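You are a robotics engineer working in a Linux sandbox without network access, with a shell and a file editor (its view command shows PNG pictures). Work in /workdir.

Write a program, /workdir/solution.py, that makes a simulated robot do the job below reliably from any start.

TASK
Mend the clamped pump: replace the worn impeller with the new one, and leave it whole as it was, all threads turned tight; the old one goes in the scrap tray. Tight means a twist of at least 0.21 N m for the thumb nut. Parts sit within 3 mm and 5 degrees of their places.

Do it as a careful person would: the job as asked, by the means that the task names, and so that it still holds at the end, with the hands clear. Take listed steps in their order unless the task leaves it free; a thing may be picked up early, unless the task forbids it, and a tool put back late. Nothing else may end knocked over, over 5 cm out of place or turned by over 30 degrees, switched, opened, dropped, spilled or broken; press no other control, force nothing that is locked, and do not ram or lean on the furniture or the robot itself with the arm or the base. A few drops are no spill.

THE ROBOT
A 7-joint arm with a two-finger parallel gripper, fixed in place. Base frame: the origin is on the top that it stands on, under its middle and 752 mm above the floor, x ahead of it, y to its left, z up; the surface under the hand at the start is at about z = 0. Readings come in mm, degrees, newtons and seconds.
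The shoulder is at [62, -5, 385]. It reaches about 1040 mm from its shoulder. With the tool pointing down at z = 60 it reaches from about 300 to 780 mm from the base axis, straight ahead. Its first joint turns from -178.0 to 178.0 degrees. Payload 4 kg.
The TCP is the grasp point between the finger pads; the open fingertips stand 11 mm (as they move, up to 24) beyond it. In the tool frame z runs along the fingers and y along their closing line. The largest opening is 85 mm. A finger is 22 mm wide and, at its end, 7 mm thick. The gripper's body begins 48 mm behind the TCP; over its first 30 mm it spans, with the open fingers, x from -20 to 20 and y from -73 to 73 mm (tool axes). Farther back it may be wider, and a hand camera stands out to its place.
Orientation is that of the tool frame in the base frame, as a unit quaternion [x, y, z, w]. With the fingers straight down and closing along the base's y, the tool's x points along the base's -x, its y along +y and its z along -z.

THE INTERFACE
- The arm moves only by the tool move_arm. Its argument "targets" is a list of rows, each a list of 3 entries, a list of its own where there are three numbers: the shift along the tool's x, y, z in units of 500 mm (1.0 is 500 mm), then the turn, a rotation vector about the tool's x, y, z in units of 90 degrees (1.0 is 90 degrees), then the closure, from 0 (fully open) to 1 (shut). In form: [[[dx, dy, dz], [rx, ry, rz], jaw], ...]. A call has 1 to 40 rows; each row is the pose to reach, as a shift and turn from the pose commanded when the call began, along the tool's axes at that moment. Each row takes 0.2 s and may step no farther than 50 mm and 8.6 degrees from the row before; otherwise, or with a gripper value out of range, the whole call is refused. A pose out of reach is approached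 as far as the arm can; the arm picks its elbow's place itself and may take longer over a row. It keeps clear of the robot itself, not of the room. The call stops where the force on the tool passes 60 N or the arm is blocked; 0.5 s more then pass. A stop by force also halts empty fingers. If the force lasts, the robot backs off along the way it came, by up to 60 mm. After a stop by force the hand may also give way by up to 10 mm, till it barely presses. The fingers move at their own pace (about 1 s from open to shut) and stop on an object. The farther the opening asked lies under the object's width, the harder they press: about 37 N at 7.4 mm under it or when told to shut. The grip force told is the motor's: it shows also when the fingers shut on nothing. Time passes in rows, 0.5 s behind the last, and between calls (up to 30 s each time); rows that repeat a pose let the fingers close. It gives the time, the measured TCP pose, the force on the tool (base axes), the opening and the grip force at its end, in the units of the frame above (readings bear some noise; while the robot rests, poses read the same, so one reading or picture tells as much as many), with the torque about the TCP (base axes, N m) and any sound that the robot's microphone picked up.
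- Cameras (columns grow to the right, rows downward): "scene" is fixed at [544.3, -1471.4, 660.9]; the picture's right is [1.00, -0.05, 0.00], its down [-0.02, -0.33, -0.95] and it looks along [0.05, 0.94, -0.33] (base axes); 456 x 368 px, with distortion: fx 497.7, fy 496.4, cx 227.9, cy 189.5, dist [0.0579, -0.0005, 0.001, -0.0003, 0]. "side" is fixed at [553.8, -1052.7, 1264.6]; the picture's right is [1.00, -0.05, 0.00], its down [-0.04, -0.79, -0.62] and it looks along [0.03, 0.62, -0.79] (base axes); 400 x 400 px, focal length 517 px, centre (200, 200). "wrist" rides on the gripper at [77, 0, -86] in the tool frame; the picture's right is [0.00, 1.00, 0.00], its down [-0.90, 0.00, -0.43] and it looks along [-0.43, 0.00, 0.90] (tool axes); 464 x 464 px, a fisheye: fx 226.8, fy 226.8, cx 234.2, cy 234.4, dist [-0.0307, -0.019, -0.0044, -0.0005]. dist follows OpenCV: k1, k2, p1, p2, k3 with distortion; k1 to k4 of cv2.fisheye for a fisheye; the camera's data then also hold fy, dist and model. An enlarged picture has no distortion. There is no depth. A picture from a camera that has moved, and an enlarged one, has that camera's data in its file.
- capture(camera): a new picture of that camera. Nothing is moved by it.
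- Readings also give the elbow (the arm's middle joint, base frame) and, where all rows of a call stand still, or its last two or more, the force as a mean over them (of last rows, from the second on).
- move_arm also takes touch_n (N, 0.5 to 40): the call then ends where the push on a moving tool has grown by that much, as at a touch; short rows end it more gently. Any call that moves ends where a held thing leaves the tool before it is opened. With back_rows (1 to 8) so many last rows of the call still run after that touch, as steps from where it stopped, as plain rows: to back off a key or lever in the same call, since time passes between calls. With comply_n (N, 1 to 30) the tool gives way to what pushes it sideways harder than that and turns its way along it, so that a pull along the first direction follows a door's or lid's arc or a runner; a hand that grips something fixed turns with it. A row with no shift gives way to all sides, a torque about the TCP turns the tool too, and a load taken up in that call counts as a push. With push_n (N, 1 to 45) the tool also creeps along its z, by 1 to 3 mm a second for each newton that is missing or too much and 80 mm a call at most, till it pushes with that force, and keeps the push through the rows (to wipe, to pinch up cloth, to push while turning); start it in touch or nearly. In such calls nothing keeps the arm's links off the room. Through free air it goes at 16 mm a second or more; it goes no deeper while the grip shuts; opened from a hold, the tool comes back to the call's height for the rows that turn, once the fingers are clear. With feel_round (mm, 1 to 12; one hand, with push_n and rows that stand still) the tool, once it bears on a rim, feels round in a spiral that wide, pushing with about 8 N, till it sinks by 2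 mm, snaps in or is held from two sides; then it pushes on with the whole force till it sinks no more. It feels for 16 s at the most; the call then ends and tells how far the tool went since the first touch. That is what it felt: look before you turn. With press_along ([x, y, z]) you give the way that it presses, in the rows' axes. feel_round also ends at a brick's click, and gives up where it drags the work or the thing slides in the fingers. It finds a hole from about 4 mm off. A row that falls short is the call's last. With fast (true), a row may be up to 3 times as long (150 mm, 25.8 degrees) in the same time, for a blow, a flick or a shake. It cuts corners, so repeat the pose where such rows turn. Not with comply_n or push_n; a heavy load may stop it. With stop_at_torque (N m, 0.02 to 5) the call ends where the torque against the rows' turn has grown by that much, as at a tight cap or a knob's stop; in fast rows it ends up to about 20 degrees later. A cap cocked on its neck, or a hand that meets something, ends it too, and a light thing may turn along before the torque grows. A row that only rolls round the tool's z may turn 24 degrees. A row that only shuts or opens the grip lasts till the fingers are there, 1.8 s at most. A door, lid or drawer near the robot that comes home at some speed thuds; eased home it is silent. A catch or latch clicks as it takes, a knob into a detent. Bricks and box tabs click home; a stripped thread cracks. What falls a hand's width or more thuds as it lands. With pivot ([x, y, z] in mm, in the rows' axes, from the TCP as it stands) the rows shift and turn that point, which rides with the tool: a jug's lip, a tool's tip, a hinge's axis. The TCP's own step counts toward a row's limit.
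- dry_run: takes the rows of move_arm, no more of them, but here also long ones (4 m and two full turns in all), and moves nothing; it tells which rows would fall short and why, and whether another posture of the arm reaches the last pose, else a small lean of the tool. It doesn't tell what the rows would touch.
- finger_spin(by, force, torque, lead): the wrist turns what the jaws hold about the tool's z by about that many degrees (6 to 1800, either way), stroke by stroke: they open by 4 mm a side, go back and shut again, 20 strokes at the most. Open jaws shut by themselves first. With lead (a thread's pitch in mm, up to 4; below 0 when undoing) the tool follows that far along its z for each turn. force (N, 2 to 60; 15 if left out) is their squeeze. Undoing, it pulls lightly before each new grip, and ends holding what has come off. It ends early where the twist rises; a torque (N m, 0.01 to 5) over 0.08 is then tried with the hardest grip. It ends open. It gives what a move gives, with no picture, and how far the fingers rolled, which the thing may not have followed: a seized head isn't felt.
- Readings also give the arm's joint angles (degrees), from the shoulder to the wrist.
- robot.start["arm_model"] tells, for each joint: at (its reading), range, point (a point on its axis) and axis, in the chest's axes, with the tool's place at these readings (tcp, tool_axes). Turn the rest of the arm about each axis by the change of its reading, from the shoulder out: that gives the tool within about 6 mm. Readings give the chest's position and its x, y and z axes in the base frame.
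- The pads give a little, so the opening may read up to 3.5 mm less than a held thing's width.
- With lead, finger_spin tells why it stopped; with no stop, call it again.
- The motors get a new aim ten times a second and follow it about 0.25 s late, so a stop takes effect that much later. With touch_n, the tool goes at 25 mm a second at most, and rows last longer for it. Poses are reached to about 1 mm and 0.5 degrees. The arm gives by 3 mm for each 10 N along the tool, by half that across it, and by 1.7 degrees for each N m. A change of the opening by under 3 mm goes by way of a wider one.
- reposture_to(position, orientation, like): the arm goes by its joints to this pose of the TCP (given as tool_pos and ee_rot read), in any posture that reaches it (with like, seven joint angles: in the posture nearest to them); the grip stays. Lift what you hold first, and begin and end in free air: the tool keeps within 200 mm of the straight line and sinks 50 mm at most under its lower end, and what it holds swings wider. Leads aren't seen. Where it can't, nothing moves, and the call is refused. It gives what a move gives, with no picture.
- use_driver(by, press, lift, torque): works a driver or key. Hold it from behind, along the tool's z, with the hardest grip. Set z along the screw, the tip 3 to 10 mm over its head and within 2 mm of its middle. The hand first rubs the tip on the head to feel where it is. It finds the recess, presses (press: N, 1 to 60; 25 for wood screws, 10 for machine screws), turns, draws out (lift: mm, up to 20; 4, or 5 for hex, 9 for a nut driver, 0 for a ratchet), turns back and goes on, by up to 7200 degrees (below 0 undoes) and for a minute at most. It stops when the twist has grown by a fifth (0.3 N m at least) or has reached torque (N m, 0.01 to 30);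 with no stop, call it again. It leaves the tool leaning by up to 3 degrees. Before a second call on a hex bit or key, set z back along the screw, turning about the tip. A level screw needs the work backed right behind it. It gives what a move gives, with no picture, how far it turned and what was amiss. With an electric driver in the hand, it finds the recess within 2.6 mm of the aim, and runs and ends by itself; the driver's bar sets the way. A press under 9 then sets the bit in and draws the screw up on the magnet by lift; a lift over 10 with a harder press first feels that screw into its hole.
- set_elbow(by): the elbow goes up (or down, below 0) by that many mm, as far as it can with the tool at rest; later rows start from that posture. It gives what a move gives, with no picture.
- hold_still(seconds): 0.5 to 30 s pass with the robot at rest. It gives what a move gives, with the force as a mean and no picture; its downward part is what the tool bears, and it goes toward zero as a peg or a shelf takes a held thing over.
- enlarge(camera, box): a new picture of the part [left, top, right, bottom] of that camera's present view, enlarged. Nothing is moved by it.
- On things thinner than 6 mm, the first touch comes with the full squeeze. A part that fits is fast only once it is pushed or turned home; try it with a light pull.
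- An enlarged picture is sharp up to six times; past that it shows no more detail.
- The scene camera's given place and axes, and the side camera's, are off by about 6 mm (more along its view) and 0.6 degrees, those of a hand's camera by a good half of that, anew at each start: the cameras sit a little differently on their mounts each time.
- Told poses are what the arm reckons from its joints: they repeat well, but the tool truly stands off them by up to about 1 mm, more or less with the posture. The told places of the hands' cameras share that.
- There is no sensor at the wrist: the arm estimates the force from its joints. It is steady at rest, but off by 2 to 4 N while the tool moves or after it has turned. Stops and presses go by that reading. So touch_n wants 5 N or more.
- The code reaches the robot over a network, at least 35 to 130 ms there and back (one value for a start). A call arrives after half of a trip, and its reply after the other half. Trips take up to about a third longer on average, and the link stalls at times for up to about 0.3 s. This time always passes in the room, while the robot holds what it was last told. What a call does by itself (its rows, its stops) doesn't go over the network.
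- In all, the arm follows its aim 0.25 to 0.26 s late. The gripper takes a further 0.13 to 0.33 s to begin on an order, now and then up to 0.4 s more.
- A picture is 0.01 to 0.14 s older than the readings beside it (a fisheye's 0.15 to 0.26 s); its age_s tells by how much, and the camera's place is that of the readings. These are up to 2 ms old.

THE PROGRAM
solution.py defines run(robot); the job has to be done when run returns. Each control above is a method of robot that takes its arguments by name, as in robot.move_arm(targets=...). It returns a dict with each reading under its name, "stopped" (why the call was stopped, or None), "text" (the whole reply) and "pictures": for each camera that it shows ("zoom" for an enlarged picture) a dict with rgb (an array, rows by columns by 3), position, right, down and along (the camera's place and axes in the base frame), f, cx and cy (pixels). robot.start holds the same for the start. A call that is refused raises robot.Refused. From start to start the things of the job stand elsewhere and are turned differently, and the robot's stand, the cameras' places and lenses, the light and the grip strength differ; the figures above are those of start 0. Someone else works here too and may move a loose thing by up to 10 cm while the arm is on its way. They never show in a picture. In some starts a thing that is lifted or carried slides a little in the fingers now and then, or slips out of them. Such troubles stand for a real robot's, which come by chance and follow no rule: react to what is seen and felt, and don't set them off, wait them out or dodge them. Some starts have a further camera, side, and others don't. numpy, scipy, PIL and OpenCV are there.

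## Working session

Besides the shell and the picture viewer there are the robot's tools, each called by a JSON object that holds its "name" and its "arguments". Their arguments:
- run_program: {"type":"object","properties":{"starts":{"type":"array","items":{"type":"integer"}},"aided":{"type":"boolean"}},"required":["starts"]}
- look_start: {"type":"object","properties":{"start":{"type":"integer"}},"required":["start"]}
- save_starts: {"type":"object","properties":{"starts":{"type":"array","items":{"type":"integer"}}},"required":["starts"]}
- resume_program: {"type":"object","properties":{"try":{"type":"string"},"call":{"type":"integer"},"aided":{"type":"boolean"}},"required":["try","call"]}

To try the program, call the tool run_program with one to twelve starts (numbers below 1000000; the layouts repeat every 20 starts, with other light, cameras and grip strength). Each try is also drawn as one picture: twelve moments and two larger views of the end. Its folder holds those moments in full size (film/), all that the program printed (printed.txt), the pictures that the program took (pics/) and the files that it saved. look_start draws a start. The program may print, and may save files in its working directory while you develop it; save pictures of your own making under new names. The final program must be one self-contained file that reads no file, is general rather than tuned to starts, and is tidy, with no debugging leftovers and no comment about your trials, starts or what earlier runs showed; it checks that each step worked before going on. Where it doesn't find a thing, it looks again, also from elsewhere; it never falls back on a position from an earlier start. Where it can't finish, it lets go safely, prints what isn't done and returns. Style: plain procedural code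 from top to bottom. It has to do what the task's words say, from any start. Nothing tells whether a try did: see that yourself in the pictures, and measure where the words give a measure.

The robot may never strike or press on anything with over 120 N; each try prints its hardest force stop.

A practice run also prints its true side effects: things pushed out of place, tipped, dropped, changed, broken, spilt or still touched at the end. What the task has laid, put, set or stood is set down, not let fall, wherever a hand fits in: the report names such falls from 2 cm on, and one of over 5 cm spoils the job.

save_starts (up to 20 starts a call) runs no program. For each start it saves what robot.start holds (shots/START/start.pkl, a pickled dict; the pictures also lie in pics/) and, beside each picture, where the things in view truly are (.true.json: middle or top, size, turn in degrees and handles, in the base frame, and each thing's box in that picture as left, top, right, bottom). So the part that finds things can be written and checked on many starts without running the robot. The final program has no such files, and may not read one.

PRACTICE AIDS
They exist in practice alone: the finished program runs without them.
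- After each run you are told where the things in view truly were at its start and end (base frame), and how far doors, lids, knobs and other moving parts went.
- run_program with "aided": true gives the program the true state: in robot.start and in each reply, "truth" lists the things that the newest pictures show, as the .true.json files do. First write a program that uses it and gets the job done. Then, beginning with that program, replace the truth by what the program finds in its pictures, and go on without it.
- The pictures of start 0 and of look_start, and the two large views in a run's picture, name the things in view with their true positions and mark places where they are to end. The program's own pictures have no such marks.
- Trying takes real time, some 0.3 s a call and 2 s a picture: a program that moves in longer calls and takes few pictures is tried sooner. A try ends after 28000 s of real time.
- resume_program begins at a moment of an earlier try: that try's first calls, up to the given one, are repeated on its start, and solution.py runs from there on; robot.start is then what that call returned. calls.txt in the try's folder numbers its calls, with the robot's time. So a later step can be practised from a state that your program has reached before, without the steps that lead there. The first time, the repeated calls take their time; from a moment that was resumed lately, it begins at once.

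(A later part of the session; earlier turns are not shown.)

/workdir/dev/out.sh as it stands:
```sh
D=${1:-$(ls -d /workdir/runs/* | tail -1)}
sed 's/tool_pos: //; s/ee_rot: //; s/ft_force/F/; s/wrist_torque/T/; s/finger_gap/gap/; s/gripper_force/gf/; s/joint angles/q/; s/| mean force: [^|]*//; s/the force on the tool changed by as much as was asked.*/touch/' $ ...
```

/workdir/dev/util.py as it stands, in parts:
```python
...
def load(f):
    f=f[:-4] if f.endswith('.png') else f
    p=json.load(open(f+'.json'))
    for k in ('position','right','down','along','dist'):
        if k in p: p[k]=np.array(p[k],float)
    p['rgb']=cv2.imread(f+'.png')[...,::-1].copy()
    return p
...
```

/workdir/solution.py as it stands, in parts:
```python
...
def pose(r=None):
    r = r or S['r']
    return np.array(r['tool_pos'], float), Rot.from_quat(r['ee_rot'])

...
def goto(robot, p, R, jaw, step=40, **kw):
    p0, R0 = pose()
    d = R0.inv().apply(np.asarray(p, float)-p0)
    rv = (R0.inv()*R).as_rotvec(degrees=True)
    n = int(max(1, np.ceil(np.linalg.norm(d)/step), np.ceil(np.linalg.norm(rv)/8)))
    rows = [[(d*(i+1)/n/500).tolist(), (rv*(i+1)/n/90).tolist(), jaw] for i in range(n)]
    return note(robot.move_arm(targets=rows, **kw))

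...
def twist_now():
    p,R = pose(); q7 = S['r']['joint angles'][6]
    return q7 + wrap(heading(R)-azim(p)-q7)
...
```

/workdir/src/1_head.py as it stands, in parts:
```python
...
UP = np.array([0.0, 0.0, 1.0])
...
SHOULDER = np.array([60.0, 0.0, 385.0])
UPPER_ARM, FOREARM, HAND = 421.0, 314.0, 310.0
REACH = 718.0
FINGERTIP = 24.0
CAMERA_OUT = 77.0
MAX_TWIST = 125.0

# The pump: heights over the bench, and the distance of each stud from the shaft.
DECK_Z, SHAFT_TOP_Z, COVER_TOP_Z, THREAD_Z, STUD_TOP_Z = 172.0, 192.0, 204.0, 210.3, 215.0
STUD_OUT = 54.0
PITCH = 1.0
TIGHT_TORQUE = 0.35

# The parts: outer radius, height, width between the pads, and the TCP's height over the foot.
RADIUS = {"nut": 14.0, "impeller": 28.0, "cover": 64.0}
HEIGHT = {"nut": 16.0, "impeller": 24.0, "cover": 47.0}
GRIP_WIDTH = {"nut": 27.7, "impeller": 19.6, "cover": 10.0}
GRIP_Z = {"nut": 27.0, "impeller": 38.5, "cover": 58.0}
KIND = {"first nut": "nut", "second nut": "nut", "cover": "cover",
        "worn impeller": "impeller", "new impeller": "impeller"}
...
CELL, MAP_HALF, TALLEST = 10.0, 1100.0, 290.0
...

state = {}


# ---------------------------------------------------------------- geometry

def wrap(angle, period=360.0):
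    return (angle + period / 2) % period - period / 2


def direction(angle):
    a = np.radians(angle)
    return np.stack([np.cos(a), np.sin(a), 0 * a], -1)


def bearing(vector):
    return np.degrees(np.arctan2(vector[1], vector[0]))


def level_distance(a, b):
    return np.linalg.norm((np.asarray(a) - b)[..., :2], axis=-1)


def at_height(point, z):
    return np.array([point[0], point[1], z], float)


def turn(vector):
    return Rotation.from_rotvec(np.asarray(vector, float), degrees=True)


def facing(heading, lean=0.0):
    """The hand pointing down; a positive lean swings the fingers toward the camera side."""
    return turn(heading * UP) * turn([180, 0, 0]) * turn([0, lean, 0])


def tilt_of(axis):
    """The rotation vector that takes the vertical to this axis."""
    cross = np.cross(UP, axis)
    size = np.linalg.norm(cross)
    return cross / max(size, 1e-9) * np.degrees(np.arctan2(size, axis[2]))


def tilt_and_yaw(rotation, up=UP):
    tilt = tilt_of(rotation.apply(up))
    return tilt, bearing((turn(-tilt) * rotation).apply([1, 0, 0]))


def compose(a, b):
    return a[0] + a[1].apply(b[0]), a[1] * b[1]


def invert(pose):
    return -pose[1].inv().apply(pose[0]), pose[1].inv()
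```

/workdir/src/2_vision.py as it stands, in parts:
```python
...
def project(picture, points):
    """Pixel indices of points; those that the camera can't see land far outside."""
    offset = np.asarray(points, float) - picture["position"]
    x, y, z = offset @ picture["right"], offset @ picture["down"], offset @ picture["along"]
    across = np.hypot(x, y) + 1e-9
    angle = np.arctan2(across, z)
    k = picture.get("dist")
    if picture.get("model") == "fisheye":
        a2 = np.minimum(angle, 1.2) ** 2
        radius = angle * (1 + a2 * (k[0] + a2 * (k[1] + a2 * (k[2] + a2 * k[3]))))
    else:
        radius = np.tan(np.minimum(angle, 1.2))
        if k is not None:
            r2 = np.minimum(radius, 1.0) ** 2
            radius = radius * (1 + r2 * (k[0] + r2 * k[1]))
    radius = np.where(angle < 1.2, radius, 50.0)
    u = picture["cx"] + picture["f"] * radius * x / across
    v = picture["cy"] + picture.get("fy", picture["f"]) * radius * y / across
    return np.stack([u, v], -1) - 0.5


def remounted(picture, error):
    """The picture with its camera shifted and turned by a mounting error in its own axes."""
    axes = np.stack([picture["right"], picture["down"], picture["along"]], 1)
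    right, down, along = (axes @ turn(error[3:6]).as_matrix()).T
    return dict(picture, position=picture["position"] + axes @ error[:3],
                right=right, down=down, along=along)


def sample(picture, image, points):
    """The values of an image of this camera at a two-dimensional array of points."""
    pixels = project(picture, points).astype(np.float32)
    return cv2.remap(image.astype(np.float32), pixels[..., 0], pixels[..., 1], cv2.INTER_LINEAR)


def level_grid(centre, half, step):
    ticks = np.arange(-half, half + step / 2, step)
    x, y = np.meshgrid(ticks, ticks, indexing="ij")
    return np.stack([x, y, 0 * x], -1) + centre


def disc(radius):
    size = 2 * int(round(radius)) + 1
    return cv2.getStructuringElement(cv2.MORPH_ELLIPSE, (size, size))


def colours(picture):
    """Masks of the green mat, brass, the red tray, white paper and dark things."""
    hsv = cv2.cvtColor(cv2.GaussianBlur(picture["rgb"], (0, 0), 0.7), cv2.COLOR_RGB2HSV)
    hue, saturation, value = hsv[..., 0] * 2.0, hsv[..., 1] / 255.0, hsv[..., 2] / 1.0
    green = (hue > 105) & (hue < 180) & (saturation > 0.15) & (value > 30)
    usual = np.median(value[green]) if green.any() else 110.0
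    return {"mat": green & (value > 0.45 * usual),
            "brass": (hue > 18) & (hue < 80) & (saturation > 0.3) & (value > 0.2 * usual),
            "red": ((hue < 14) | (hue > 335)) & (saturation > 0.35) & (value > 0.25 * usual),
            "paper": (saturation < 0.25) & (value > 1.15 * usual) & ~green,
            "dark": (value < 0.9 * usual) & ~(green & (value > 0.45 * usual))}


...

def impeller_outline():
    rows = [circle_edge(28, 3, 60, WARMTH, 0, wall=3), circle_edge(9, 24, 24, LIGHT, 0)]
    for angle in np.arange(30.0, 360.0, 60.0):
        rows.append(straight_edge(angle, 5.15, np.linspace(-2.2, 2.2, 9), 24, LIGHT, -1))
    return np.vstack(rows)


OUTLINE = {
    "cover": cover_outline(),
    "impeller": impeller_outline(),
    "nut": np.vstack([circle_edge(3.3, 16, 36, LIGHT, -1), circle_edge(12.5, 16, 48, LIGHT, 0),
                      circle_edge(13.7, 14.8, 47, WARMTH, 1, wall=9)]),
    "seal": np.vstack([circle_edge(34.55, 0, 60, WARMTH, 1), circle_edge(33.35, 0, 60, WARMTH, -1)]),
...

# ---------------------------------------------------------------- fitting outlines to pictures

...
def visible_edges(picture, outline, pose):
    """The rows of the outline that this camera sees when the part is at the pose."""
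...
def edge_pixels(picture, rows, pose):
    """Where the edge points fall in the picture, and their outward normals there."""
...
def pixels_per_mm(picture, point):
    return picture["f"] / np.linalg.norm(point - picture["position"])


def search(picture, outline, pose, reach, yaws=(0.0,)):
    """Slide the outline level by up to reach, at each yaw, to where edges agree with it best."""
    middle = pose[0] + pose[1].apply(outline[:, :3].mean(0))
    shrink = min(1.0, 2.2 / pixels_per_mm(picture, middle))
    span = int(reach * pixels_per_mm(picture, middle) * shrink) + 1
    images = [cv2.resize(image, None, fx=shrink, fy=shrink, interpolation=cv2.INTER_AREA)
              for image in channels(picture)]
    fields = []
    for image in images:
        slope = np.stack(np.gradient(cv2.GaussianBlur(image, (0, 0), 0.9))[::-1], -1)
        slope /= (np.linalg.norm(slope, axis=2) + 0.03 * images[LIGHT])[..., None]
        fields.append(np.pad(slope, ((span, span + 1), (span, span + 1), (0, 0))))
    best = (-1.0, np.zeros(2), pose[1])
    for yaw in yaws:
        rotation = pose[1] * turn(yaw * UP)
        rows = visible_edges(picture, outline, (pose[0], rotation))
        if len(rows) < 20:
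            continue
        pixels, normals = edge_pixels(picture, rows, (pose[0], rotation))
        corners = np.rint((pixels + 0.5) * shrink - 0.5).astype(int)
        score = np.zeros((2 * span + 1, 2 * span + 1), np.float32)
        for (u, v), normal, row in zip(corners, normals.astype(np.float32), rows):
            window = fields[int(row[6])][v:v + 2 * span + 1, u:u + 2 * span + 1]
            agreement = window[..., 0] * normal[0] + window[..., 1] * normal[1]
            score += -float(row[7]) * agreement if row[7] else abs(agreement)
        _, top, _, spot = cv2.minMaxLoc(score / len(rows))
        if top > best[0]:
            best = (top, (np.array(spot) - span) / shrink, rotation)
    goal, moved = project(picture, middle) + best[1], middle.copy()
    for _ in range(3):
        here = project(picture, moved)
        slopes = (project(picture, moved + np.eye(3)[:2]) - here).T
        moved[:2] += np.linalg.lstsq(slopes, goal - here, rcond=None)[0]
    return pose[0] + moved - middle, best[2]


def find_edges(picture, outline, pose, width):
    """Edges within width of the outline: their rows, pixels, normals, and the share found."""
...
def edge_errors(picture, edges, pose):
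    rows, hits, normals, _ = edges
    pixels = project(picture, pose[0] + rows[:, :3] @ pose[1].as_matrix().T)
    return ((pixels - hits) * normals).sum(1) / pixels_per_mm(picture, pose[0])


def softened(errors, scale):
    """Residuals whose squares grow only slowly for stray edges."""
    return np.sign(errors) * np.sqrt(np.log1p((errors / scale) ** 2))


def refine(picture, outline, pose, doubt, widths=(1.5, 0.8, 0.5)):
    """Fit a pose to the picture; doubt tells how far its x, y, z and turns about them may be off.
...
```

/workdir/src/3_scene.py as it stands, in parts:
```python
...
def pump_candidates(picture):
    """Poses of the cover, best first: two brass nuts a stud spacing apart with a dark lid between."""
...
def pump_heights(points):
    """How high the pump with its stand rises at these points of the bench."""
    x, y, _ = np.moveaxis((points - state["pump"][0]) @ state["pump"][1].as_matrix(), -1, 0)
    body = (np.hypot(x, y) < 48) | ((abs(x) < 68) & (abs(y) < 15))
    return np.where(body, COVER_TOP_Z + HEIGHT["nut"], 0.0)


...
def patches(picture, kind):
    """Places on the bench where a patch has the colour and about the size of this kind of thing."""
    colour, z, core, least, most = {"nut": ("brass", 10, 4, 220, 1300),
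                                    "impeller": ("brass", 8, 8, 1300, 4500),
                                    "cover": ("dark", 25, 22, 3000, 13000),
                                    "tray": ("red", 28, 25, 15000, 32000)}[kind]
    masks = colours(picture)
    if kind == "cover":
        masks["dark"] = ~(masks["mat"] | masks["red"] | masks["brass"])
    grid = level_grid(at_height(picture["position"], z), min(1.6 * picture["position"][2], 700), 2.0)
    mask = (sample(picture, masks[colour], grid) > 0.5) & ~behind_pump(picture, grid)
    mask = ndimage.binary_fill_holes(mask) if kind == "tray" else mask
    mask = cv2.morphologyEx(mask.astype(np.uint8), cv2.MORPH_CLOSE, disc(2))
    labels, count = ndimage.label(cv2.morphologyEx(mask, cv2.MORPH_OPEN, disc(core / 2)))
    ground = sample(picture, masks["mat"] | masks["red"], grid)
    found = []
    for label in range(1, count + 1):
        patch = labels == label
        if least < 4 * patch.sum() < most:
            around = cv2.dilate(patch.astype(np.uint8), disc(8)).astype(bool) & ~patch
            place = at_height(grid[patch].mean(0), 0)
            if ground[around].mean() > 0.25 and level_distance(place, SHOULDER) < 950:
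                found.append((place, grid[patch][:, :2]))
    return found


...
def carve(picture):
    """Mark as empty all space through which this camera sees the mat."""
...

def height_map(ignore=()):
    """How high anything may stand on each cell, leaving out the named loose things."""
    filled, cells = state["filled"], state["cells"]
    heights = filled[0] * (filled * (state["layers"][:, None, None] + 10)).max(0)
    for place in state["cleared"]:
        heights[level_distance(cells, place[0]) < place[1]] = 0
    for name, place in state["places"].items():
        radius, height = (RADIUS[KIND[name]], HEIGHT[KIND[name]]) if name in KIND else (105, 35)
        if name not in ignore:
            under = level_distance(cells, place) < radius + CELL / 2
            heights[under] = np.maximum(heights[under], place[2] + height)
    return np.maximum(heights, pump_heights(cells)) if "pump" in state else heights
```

View /tmp/a.png

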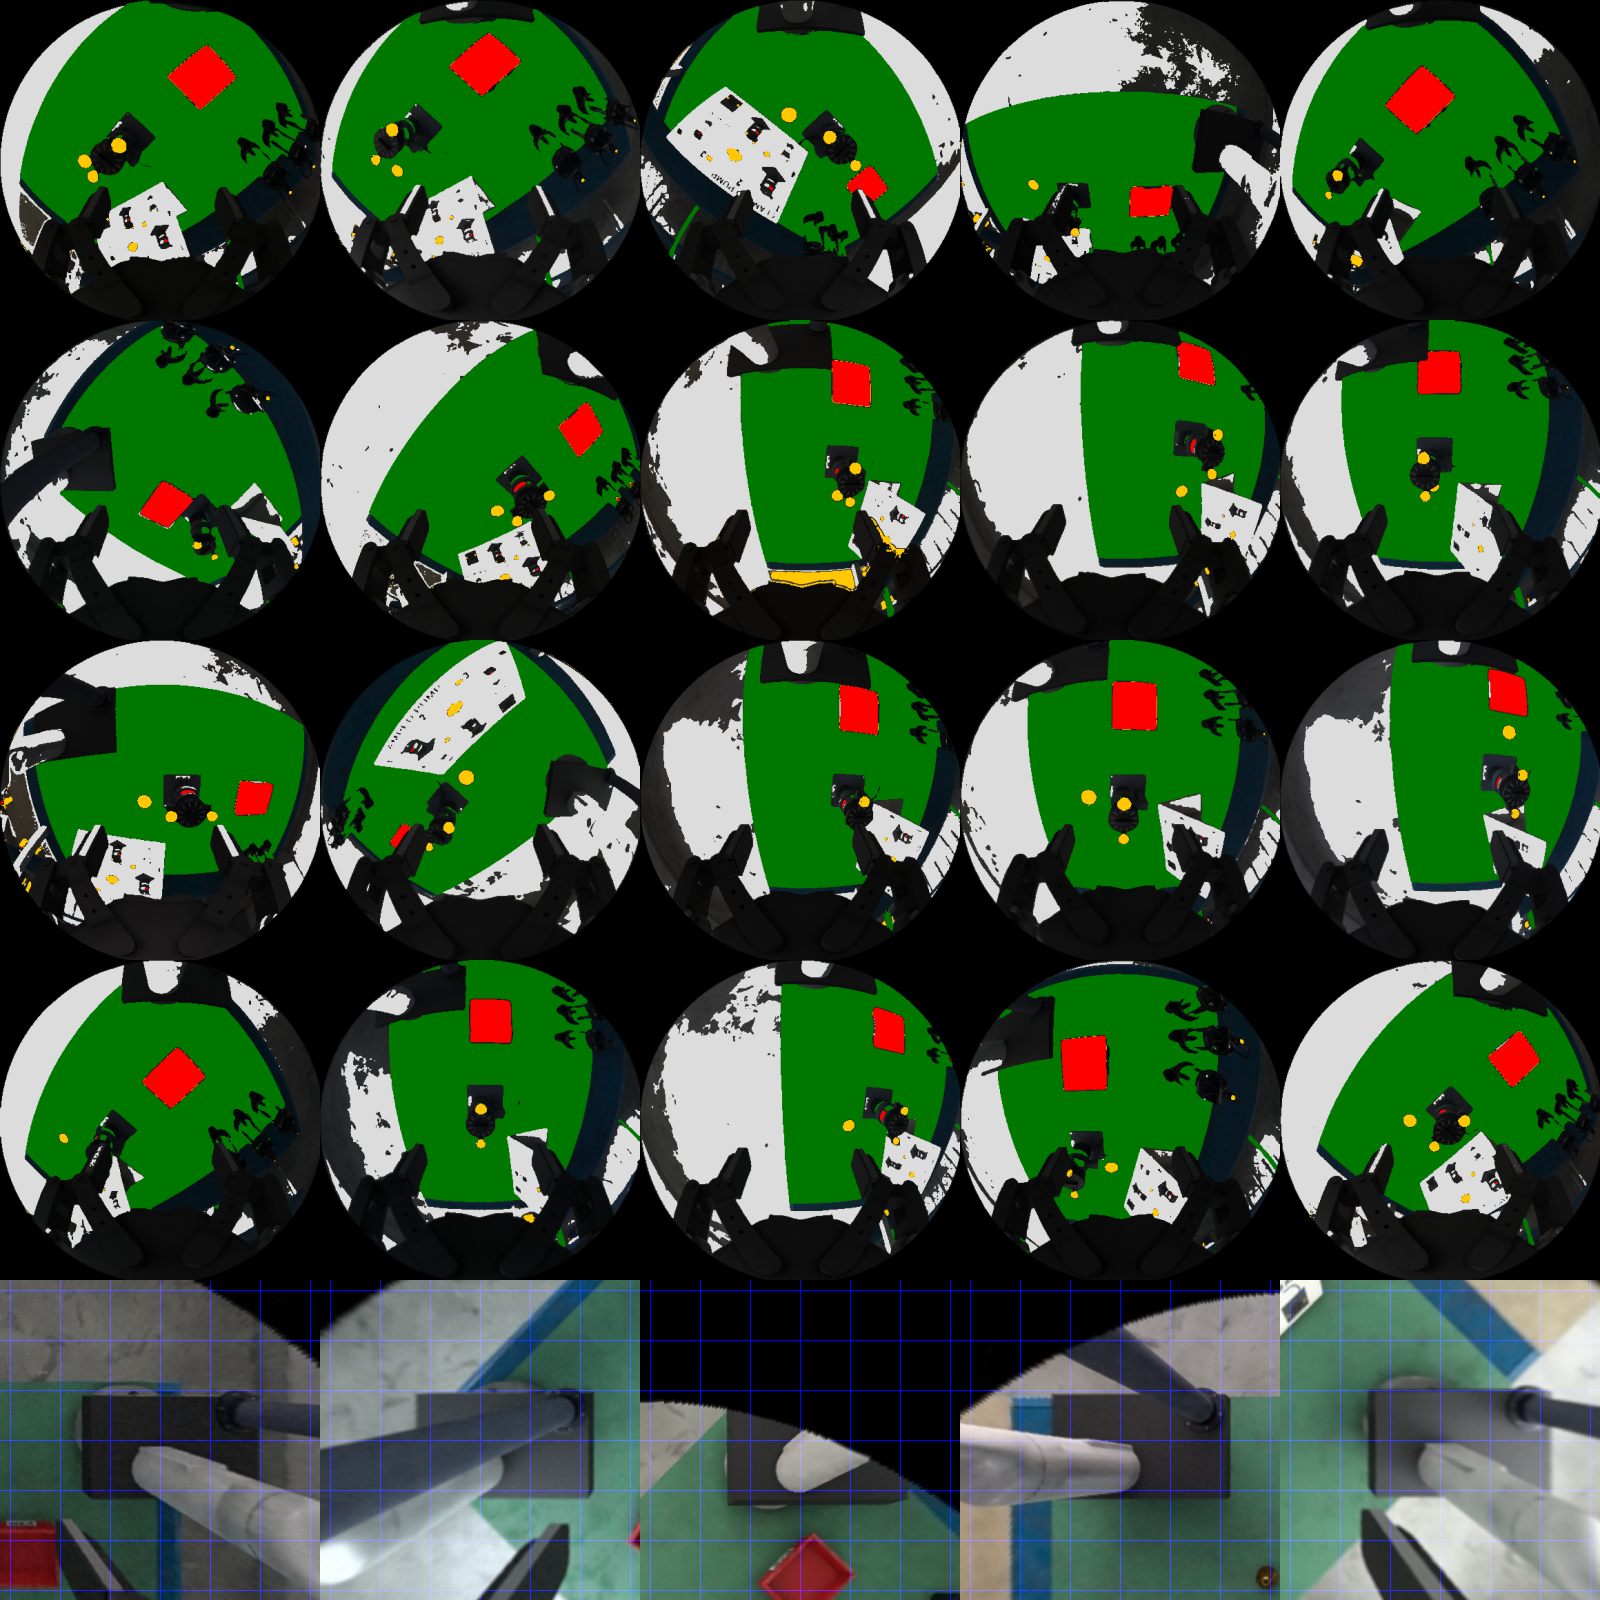

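```bash
cd /workdir/src; python3 - <<'EOF'
s=open('2_vision.py').read()
s=s.replace('''def search(picture, outline, pose, reach, yaws=(0.0,)):
    """Slide the outline level by up to reach, at each yaw, to where edges agree with it best."""
    middle = pose[0] + pose[1].apply(outline[:, :3].mean(0))
''','''def search(picture, outline, pose, reach, rotations):
    """Slide the outline level by up to reach, in each rotation, to where edges agree with it best."""
    top = outline[:, 2].max() * UP
    middle = pose[0] + pose[1].apply(top)
''')
s=s.replace('''    for yaw in yaws:
        rotation = pose[1] * turn(yaw * UP)
        rows = visible_edges(picture, outline, (pose[0], rotation))
''','''    for rotation in rotations:
        trial = middle - rotation.apply(top), rotation
        rows = visible_edges(picture, outline, trial)
''')
s=s.replace("edge_pixels(picture, rows, (pose[0], rotation))","edge_pixels(picture, rows, trial)")
s=s.replace("    return pose[0] + moved - middle, best[2]","    return moved - best[2].apply(top), best[2]")
s=s.replace('''& ~green,
            "dark": (value < 0.9 * usual) & ~(green & (value > 0.45 * usual))}''','''& ~green}''').replace("the red tray, white paper and dark things","the red tray and white paper")
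open('2_vision.py','w').write(s)
s=open('1_head.py').read()
s=s.replace('''state = {}
''','''state = {}


class Slipped(Exception):
    """The held part has left the fingers."""


class Stuck(Exception):
    """A step can't be done."""
''').replace("210.3","210.0")
s=s.replace("MAX_TWIST = 125.0\n","MAX_TWIST = 125.0\nSTAND_LOW, STAND_HIGH, STAND_TOP = np.array([-100.0, -165.0]), np.array([125.0, 215.0]), 105.0\n")
s=s.replace("PITCH = 1.0\n","PITCH = 1.0\nSTROKE = 220.0\n")
open('1_head.py','w').write(s)
s=open('3_scene.py').read()
s=s[:s.index('def height_map')]+'''def extent(name):
    """The radius and the height that a loose thing takes up on the bench."""
    return (RADIUS[KIND[name]], HEIGHT[KIND[name]]) if name in KIND else (105.0, 35.0)


def height_map(ignore=()):
    """How high anything may stand on each cell, leaving out the named loose things."""
    filled, cells = state["filled"], state["cells"]
    heights = filled[0] * (filled * (state["layers"][:, None, None] + 10)).max(0)
    for name, (place, _) in state["places"].items():
        if name not in ignore:
            radius, height = extent(name)
            under = level_distance(cells, place) < radius + CELL / 2
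            heights[under] = np.maximum(heights[under], height)
    stand = ((cells[..., :2] > STAND_LOW) & (cells[..., :2] < STAND_HIGH)).all(-1)
    heights[stand] = STAND_TOP
    return np.maximum(heights, pump_heights(cells)) if "pump" in state else heights


def note_place(name, pose):
    """Remember where a loose thing lies, and take it out of the map of the fixed things."""
    state["places"][name] = pose
    state["filled"][:, level_distance(state["cells"], pose[0]) < extent(name)[0] + 15] = False


def hand_clearance(pose, opening, columns):
    """The least distance from the hand, taken as a chain of balls, to these columns (x, y, top)."""
    side = opening / 2
    balls = np.array([[0, side + 4, 12, 12], [0, side + 12, -12, 16], [0, side + 22, -45, 24],
                      [50, 28, -145, 24], [0, 0, -85, 42], [0, 0, -130, 42], [0, 0, -180, 42],
                      [0, 0, -240, 45], [0, 0, -310, 62], [75, 0, -90, 22], [-38, 0, -88, 22]])
    balls = np.vstack([balls, balls[:4] * [1, -1, 1, 1]])
    offsets = (pose[0] + pose[1].apply(balls[:, :3]))[:, None] - columns
    offsets[..., 2] = np.maximum(offsets[..., 2], 0)
    return (np.linalg.norm(offsets, axis=2) - balls[:, 3:]).min(initial=100.0)


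def columns_near(place, ignore):
    heights = height_map(ignore)
    near = (heights > 12) & (level_distance(state["cells"], place) < 330)
    return state["cells"][near] + heights[near, None] * UP


def free_spot(name):
    """Bare mat near the pump, well within reach, with room for the part and the hand."""
    cells, heights = state["cells"], height_map([name])
    room = CELL * ndimage.distance_transform_edt(heights == 0) - RADIUS[KIND[name]]
    hand_room = CELL * ndimage.distance_transform_edt(heights < 70)
    out = level_distance(cells, SHOULDER)
    cost = (level_distance(cells, state["pump"][0]) + 0.5 * level_distance(cells, tool()[0])
            + 4 * np.maximum(0, 70 - room) + 4 * np.maximum(0, 150 - hand_room)
            + 3 * np.maximum(0, abs(out - 500) - 100))
    cost[(room < 30) | (hand_room < 110) | (out < 320) | (out > 690)] = np.inf
    if not np.isfinite(cost.min()):
        raise Stuck(f"there is no free place for the {name}")
    return cells[np.unravel_index(cost.argmin(), cost.shape)].copy()


'''
s=s.replace('''    if kind == "cover":
        masks["dark"] = ~(masks["mat"] | masks["red"] | masks["brass"])
''','''    masks["grey"] = ~(masks["mat"] | masks["red"] | masks["brass"])
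''').replace('("dark", 25','("grey", 25')
open('3_scene.py','w').write(s)
EOF
cat > 4_motion.py <<'EOF'
# ---------------------------------------------------------------- moving the arm

def tool():
    reading = state["reading"]
    return np.array(reading["tool_pos"], float), Rotation.from_quat(reading["ee_rot"])


def azimuth(point):
    return bearing(point - SHOULDER)


def present_twist():
    position, rotation = state["aim"]
    last_joint = state["reading"]["joint angles"][6]
    return last_joint + wrap(tilt_and_yaw(rotation, -UP)[1] - azimuth(position) - last_joint)


def wrist_distance(pose):
    return np.linalg.norm(pose[0] - HAND * pose[1].apply(UP) - SHOULDER)


def within_reach(pose):
    """The pose, leaning outward as much as the arm needs to get there."""
    for _ in range(60):
        if wrist_distance(pose) <= REACH:
            break
        pose = pose[0], turn(direction(azimuth(pose[0]) - 90.0)) * pose[1]
    return pose


def jaw_for(opening):
    return float(np.clip(1 - opening / 85.0, 0, 1))


def use(control, **arguments):
    """Run one of the robot's own motions and take the aim from where it ends."""
    state["reading"] = getattr(state["robot"], control)(**arguments)
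    state["aim"] = tool()
    return state["reading"]


def has_width_of(name):
    return abs(state["reading"]["finger_gap"] - GRIP_WIDTH[KIND[name]]) < 3.0


def send(path, jaws, loaded, options):
    """One move_arm call. Rows count from the commanded pose, so that is tracked as the aim."""
    back = invert(state["aim"])
    steps = [compose(back, pose) for pose in path]
    rows = [[(shift / 500).tolist(), (rotation.as_rotvec(degrees=True) / 90).tolist(), jaw]
            for (shift, rotation), jaw in zip(steps, jaws)]
    for before, row in zip(rows, rows[1:]):
        vector = np.array(row[1])
        if np.linalg.norm(vector - before[1]) > 2:
            row[1] = (vector * (1 - 4 / np.linalg.norm(vector))).tolist()
    reply = use("move_arm", targets=rows, **options)
    state["jaw"] = jaws[-1]
    if reply["stopped"] or "out of reach" in reply["text"]:
        return False
    shift, rotation = compose(invert(path[-1]), tool())
    trust = 0.0 if loaded else 0.35 if np.linalg.norm(shift) < 2.0 else 0.9
    state["aim"] = compose(path[-1], (trust * shift, turn(trust * rotation.as_rotvec(degrees=True))))
    return True


def follow(path, jaws=None, loaded=False, **options):
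    """Go through the poses; tell whether the last was reached. Loaded: the hand bears on something."""
    jaws = jaws or [state["jaw"]] * len(path)
    for first in range(0, len(path), 40):
        arrived = send(path[first:first + 40], jaws[first:first + 40], loaded, options)
        if state["held"] and not arrived and "force" not in (state["reading"]["stopped"] or ""):
            send([state["aim"]] * 3, [1.0] * 3, True, {})
        if state["held"] and state["reading"]["finger_gap"] < 4.0:
            state["held"] = None
            raise Slipped
        if not arrived:
            return False
    return True


def line(start, end, step):
    vector = (end[1] * start[1].inv()).as_rotvec(degrees=True)
    count = int(max(np.linalg.norm(end[0] - start[0]) / step, np.linalg.norm(vector) / 7.5)) + 1
    return [(start[0] + share * (end[0] - start[0]), turn(share * vector) * start[1])
            for share in np.arange(1, count + 1) / count]


def raised(pose, by):
    return pose[0] + by * UP, pose[1]


def move(pose, step=20.0):
    if not follow(line(state["aim"], pose, step)):
        raise Stuck("the arm was stopped on its way")


def rest(loaded=False):
    follow([state["aim"]], loaded=loaded)


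def set_jaw(jaw):
    follow([state["aim"]], [jaw], loaded=True)


def settle(pose):
    """Go to a pose nearby and nudge the hand until it stands there closely."""
    move(pose)
    for _ in range(5):
        if level_distance(tool()[0], pose[0]) < 0.4:
            break
        move(pose)


def lower(pose, force, past=3.0, near=1.0):
    """Go down to a little past the pose, unless something bears first; the height left over it."""
    for _ in range(4):
        before = tool()[0][2]
        start = at_height(pose[0], state["aim"][0][2]), pose[1]
        through = follow(line(start, raised(pose, -past), 3.0), loaded=True, touch_n=force)
        left = tool()[0][2] - pose[0][2]
        if through or left < near or before - tool()[0][2] < 0.7:
            break
    return left


def rise(by, step=10.0):
    move(within_reach(raised(state["aim"], by)), step)


def lift_elbow():
    """Bring the elbow back over the arm if it has wandered to one side."""
    elbow = np.array(state["reading"]["elbow"]) - SHOULDER
    sideways = elbow @ direction(azimuth(tool()[0]) + 90.0)
    if abs(sideways) > 120 + 1.2 * abs(present_twist()):
        use("set_elbow", by=300)


def travel(goal):
    """Go to a pose in an arc about the robot, just high enough over what stands on the way."""
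    start = state["aim"]
    shares = np.linspace(0, 1, 41)
    sweep = wrap(azimuth(goal[0])) - wrap(azimuth(start[0]))
    angles = azimuth(start[0]) + shares * sweep
    radii = np.interp(shares, [0, 1], level_distance([start[0], goal[0]], SHOULDER))
    points = at_height(SHOULDER, 0) + radii[:, None] * direction(angles)

    heights = height_map().astype(np.float32)
    hang = GRIP_Z[KIND[state["held"]]] + 4 if state["held"] else FINGERTIP
    needed = np.maximum(cv2.dilate(heights, disc(8)) + hang, cv2.dilate(heights, disc(12)) - 60) + 18
    index = np.rint((points[:, :2] + MAP_HALF) / CELL).astype(int)
    z = np.maximum(needed[index[:, 0], index[:, 1]], hang + 55)
    z[0], z[-1] = max(z[0], start[0][2]), max(z[-1], goal[0][2])
    z = np.minimum(np.maximum.accumulate(z), np.maximum.accumulate(z[::-1])[::-1])

    (tilt_from, heading), (tilt_to, goal_heading) = [tilt_and_yaw(p[1], -UP) for p in (start, goal)]
    swing = wrap(goal_heading - azimuth(goal[0])) - present_twist() + sweep
    corners = np.vstack([start[0], points + z[:, None] * UP, goal[0]])
    progress = np.concatenate([[0], shares, [1]])
    effort = np.maximum(np.linalg.norm(np.diff(corners, axis=0), axis=1) / (30 if state["held"] else 42),
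                        np.diff(progress) * (abs(swing) + np.linalg.norm(tilt_to - tilt_from)) / 7.0)
    effort = np.concatenate([[0], np.cumsum(effort + 1e-6)])
    path = [start]
    for done in np.linspace(0, effort[-1], int(effort[-1]) + 2)[1:]:
        share = np.interp(done, effort, progress)
        position = np.array([np.interp(done, effort, column) for column in corners.T])
        rotation = turn(tilt_from + share * (tilt_to - tilt_from)) * facing(heading + share * swing)
        path += line(path[-1], within_reach((position, rotation)), 45.0)
    if not follow(path[1:]):
        raise Stuck("the arm was stopped on its way")


def take_posture():
    """Bring the arm into its plain posture: elbow on top, hand down, camera on the far side."""
    angle, out, z = azimuth(tool()[0]), 440.0, 430.0
    position = at_height(SHOULDER, z) + out * direction(angle)
    up = z + HAND - SHOULDER[2]
    span = np.hypot(out, up)
    elbow = np.degrees(np.arccos((span ** 2 - UPPER_ARM ** 2 - FOREARM ** 2) / (2 * UPPER_ARM * FOREARM)))
    shoulder = np.degrees(np.arctan2(out, up) - np.arcsin(FOREARM * np.sin(np.radians(elbow)) / span))
    try:
        use("reposture_to", position=position.tolist(), orientation=facing(angle).as_quat().tolist(),
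            like=[float(joint) for joint in (angle, shoulder, 0, elbow, 0, 180 - shoulder - elbow, 0)])
    except state["robot"].Refused:
        travel((position, facing(angle)))
        use("set_elbow", by=300)


# ---------------------------------------------------------------- looking with the hand camera

def labelled(picture):
    return dict(picture, tool=tool(), gap=state["reading"]["finger_gap"])


def wide_view():
    picture = labelled(state["robot"].capture(camera="wrist")["pictures"]["wrist"])
    picture = remounted(picture, state["mount_error"])
    carve(picture)
    return picture


def raw_close_up(kind, pose, margin):
    """An enlarged picture, with the camera's data as told, of where a part of this kind would be."""
    first = state["first_picture"]
    shift, rotation = compose(tool(), invert(first["tool"]))
    camera = dict(first, position=shift + rotation.apply(first["position"]),
                  **{axis: rotation.apply(first[axis]) for axis in ("right", "down", "along")})
    camera = remounted(camera, state["mount_error"])
    pixels = project(camera, pose[0] + pose[1].apply(OUTLINE[kind][:, :3]))
    size = min(first["rgb"].shape[:2])
    half = np.ptp(pixels, axis=0).max() / 2 + margin * pixels_per_mm(camera, pose[0])
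    half = np.clip(half, size / 12, size / 4)
    middle = np.clip((pixels.min(0) + pixels.max(0)) / 2, half, size - half)
    box = [int(value) for value in (*(middle - half), *(middle + half))]
    return labelled(state["robot"].enlarge(camera="wrist", box=box)["pictures"]["zoom"])


def close_up(kind, pose, margin=8.0):
    return remounted(raw_close_up(kind, pose, margin), state["mount_error"])


def viewpoint(place, z, twist=0.0, back=CAMERA_OUT):
    """A hand pose at this height that has the camera about over the place."""
    heading = azimuth(place) + twist
    position = at_height(place, z) - back * direction(heading)
    farthest = np.sqrt(REACH ** 2 - (z + HAND - SHOULDER[2]) ** 2) - 15
    out = np.clip(level_distance(position, SHOULDER), 310, farthest)
    return at_height(SHOULDER, z) + out * direction(azimuth(position)), facing(heading)


def yawed(rotation, kind):
    """The rotation turned about its own axis through all yaws in which the part looks different."""
    yaws = {"cover": np.arange(-90, 90, 3), "impeller": np.arange(-30, 30, 6)}.get(kind, [0])
    return [rotation * turn(yaw * UP) for yaw in yaws]


def fit_upright(picture, kind, guess, reach):
    """The pose of a part that stands upright near the guess and at its height, or None."""
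    pose = search(picture, OUTLINE[kind], guess, reach, yawed(guess[1], kind))
    loose, quality = refine(picture, OUTLINE[kind], pose, np.array([3, 3, 0.5, 0.2, 0.2, 5]))
    if quality < 0.55 or abs(loose[0][2] - guess[0][2]) > 5 or tilt_angle(loose[1]) > 4:
        return None
    eye, top = picture["position"], OUTLINE[kind][:, 2].max() * UP
    ray = loose[0] + loose[1].apply(top) - eye
    place = eye + ray * (guess[0][2] + top[2] - eye[2]) / ray[2] - top
    return place, turn(tilt_and_yaw(loose[1])[1] * UP)


def calibrate(pictures, pose):
    """Fit the camera's mounting error and the cover's pose to views of the cover from several sides."""
    doubt = np.concatenate([[3, 3, 4, 0.4, 0.4, 0.4], [20, 20, 5],
                            np.tile([0.2, 0.2, 0.2, 0.05, 0.05, 0.05], len(pictures))])

    def unpacked(change):
        change = change * doubt
        views = [remounted(picture, change[:6] + own)
                 for picture, own in zip(pictures, change[9:].reshape(-1, 6))]
        return views, (pose[0] + [change[6], change[7], 0], turn(change[8] * UP) * pose[1])

    def residuals(change):
        views, cover = unpacked(change)
        errors = [softened(edge_errors(view, found, cover), scale) for view, found in zip(views, edges)]
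        return np.concatenate([np.concatenate(errors) * scale / 0.25, change])

    edges = []
    for picture in pictures:
        near = [pose[1] * turn(yaw * UP) for yaw in np.arange(-6, 7, 2)]
        seen = search(picture, OUTLINE["cover"], pose, 20, near)
        seen, quality = refine(picture, OUTLINE["cover"], seen, np.array([4, 4, 4, 1, 1, 3]))
        if quality < 0.5:
            return False
        edges.append(find_edges(picture, OUTLINE["cover"], seen, 0.5))
    change = np.zeros(len(doubt))
    for scale in (10.0, 0.25):
        change = least_squares(residuals, change, max_nfev=12).x
    state["mount_error"], state["pump"] = (change * doubt)[:6], unpacked(change)[1]
    return abs(change[9:]).max() < 8


EOF
python3 - <<'EOF'
s=open('1_head.py').read()
s=s.replace('''def compose(''','''def tilt_angle(rotation):
    return np.linalg.norm(tilt_of(rotation.apply(UP)))


def compose(''')
open('1_head.py','w').write(s)
EOF
cat > 5_handle.py <<'EOF'
def sight_pump():
    """The cover's rough pose if the hand camera sees it from here."""
    for guess in pump_candidates(wide_view()):
        picture = close_up("cover", guess, 20)
        near = [guess[1] * turn(yaw * UP) for yaw in np.arange(-12, 13, 3)]
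        pose = search(picture, OUTLINE["cover"], guess, 15, near)
        pose, quality = refine(picture, OUTLINE["cover"], pose, np.array([4, 4, 2, 0.3, 0.3, 3]))
        if quality > 0.5:
            return at_height(pose[0], DECK_Z), turn(tilt_and_yaw(pose[1])[1] * UP)
    return None


def find_pump():
    """Find the pump, then measure it and the hand camera's mounting from several sides."""
    pose = sight_pump()
    take_posture()
    home = azimuth(tool()[0])
    for swing in (0, 30, -30, 60, -60, 100, -100, 140, -140):
        if pose is None and abs(home + swing) < 165:
            travel(viewpoint(SHOULDER + 560 * direction(home + swing), 400.0))
            rest()
            pose = sight_pump()
        if pose is not None:
            state["pump"], pictures = pose, []
            for z, twist, back in ((370, 0, 77), (315, 95, 0), (265, 0, 77), (255, -95, 0)):
                travel(viewpoint(pose[0], z, twist + swing / 10, back))
                rest()
                wide_view()
                pictures.append(raw_close_up("cover", pose, 12))
            if calibrate(pictures, pose):
                return
            pose = None
    raise Stuck("the pump was not found")


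def stud(name):
    """The foot of this nut's stud."""
    side = 1 if name == "first nut" else -1
    return state["pump"][0] + state["pump"][1].apply([side * STUD_OUT, 0, 0])


# ---------------------------------------------------------------- loose things on the bench

def tray_in(picture):
    """The pose of the tray's floor if all of the tray shows in this wide view."""
    for _, points in patches(picture, "tray"):
        middle, (length, width), angle = cv2.minAreaRect(points.astype(np.float32))
        if width > length:
            length, width, angle = width, length, angle + 90
        if 150 < length < 185 and 120 < width < 155:
            return at_height(middle, 4.0), turn(angle * UP)
    return None


def part_in(picture, name):
    """The pose of a part that shows in this wide view: the likeliest patch that proves to be it."""
    kind, known = KIND[name], state["places"]
    last = known.get(name, (tool()[0], turn(0 * UP)))
    others = [pose[0] for other, pose in known.items() if other != name and KIND.get(other) == kind]
    places = [place for place, _ in patches(picture, kind)
              if all(level_distance(place, other) > 22 for other in others)]
    for place in sorted(places, key=lambda place: level_distance(place, last[0]))[:3]:
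        guess = place, last[1]
        pose = fit_upright(close_up(kind, guess, 25), kind, guess, 25)
        if pose is not None:
            return pose
    return None


def look_for(name):
    """Find a loose thing: from here, then from over where it was, then from all round the pump."""
    last = state["places"].get(name, state["pump"])[0]
    views = [viewpoint(last, 300.0, twist) for twist in (0, 100, -100)]
    views += [viewpoint(state["pump"][0] + 230 * direction(azimuth(state["pump"][0]) + angle), 320.0, twist)
              for angle, twist in ((70, 70), (-70, -70), (-130, -60), (130, 60))]
    for view in [None] + views:
        if view is not None:
            travel(view)
        rest()
        picture = wide_view()
        pose = tray_in(picture) if name == "tray" else part_in(picture, name)
        if pose is not None:
            note_place(name, pose)
            return pose
    raise Stuck(f"the {name} was not found")


def best_hand(point, headings, opening, ignore, leans=(0,)):
    """The pose of the hand at this point that has room and reach with the least lean and twist."""
    columns = columns_near(point, ignore)
    best, best_merit = None, -np.inf
    for heading in headings:
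        twist = abs(wrap(heading - azimuth(point)))
        for lean in leans:
            pose = point + 11 * abs(np.sin(np.radians(lean))) * UP, facing(heading, lean)
            pose = pose[0] - FINGERTIP * pose[1].apply(UP), pose[1]
            if twist <= MAX_TWIST and wrist_distance(raised(pose, 40)) <= REACH:
                room = hand_clearance(pose, opening, columns)
                merit = min(room, 30) + 4 * min(room, 10) - 0.08 * twist - abs(lean) - 20 * (lean != 0)
                if merit > best_merit:
                    best, best_merit = pose, merit
    if best is None:
        raise Stuck("a part lies out of reach")
    return best


def grasp_for(name, pose):
    kind = KIND[name]
    yaw = tilt_and_yaw(pose[1])[1]
    headings = [yaw + 90, yaw - 90] if kind == "cover" else azimuth(pose[0]) + np.arange(-120, 121, 15)
    return best_hand(pose[0] + (GRIP_Z[kind] - FINGERTIP) * UP, headings, GRIP_WIDTH[kind] + 18,
                     [name, "tray"], (0, 8, -8, 14, -14, 20, -20, 26, -26, 33, 40))


def take_hold(name, pose):
    """Shut the fingers on the part that is at this pose; open them again if it isn't between them."""
    set_jaw(1.0)
    if not has_width_of(name):
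        rest(loaded=True)
    if not has_width_of(name):
        set_jaw(jaw_for(max(GRIP_WIDTH[KIND[name]], state["reading"]["finger_gap"]) + 18))
        return False
    state["held"], state["grip"] = name, compose(invert(tool()), pose)
    state["places"].pop(name, None)
    return True


def let_go(room=14.0):
    state["held"] = None
    set_jaw(jaw_for(state["reading"]["finger_gap"] + room))


def pick_up(name):
    """Grip a part on the bench, having looked at it from just above; tell whether the hand is upright."""
    kind = KIND[name]
    pose = state["places"].get(name) or look_for(name)
    for _ in range(8):
        state["jaw"] = jaw_for(GRIP_WIDTH[kind] + 18)
        hover = raised(grasp_for(name, pose), 55)
        travel(hover)
        lift_elbow()
        rest()
        seen = fit_upright(close_up(kind, pose, 18), kind, pose, 18)
        if seen is None:
            pose = look_for(name)
            continue
        pose = seen
        note_place(name, pose)
        grasp = grasp_for(name, pose)
        if level_distance(grasp[0], hover[0]) > 8 or (grasp[1] * hover[1].inv()).magnitude() > 0.3:
            continue
        move(raised(grasp, 22))
        if lower(grasp, 10, past=0) < 2.0 and take_hold(name, pose):
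            rise(15, 5.0)
            return tilt_angle(grasp[1]) > 177
        rise(50)
    raise Stuck(f"the {name} could not be gripped")


def check_grip():
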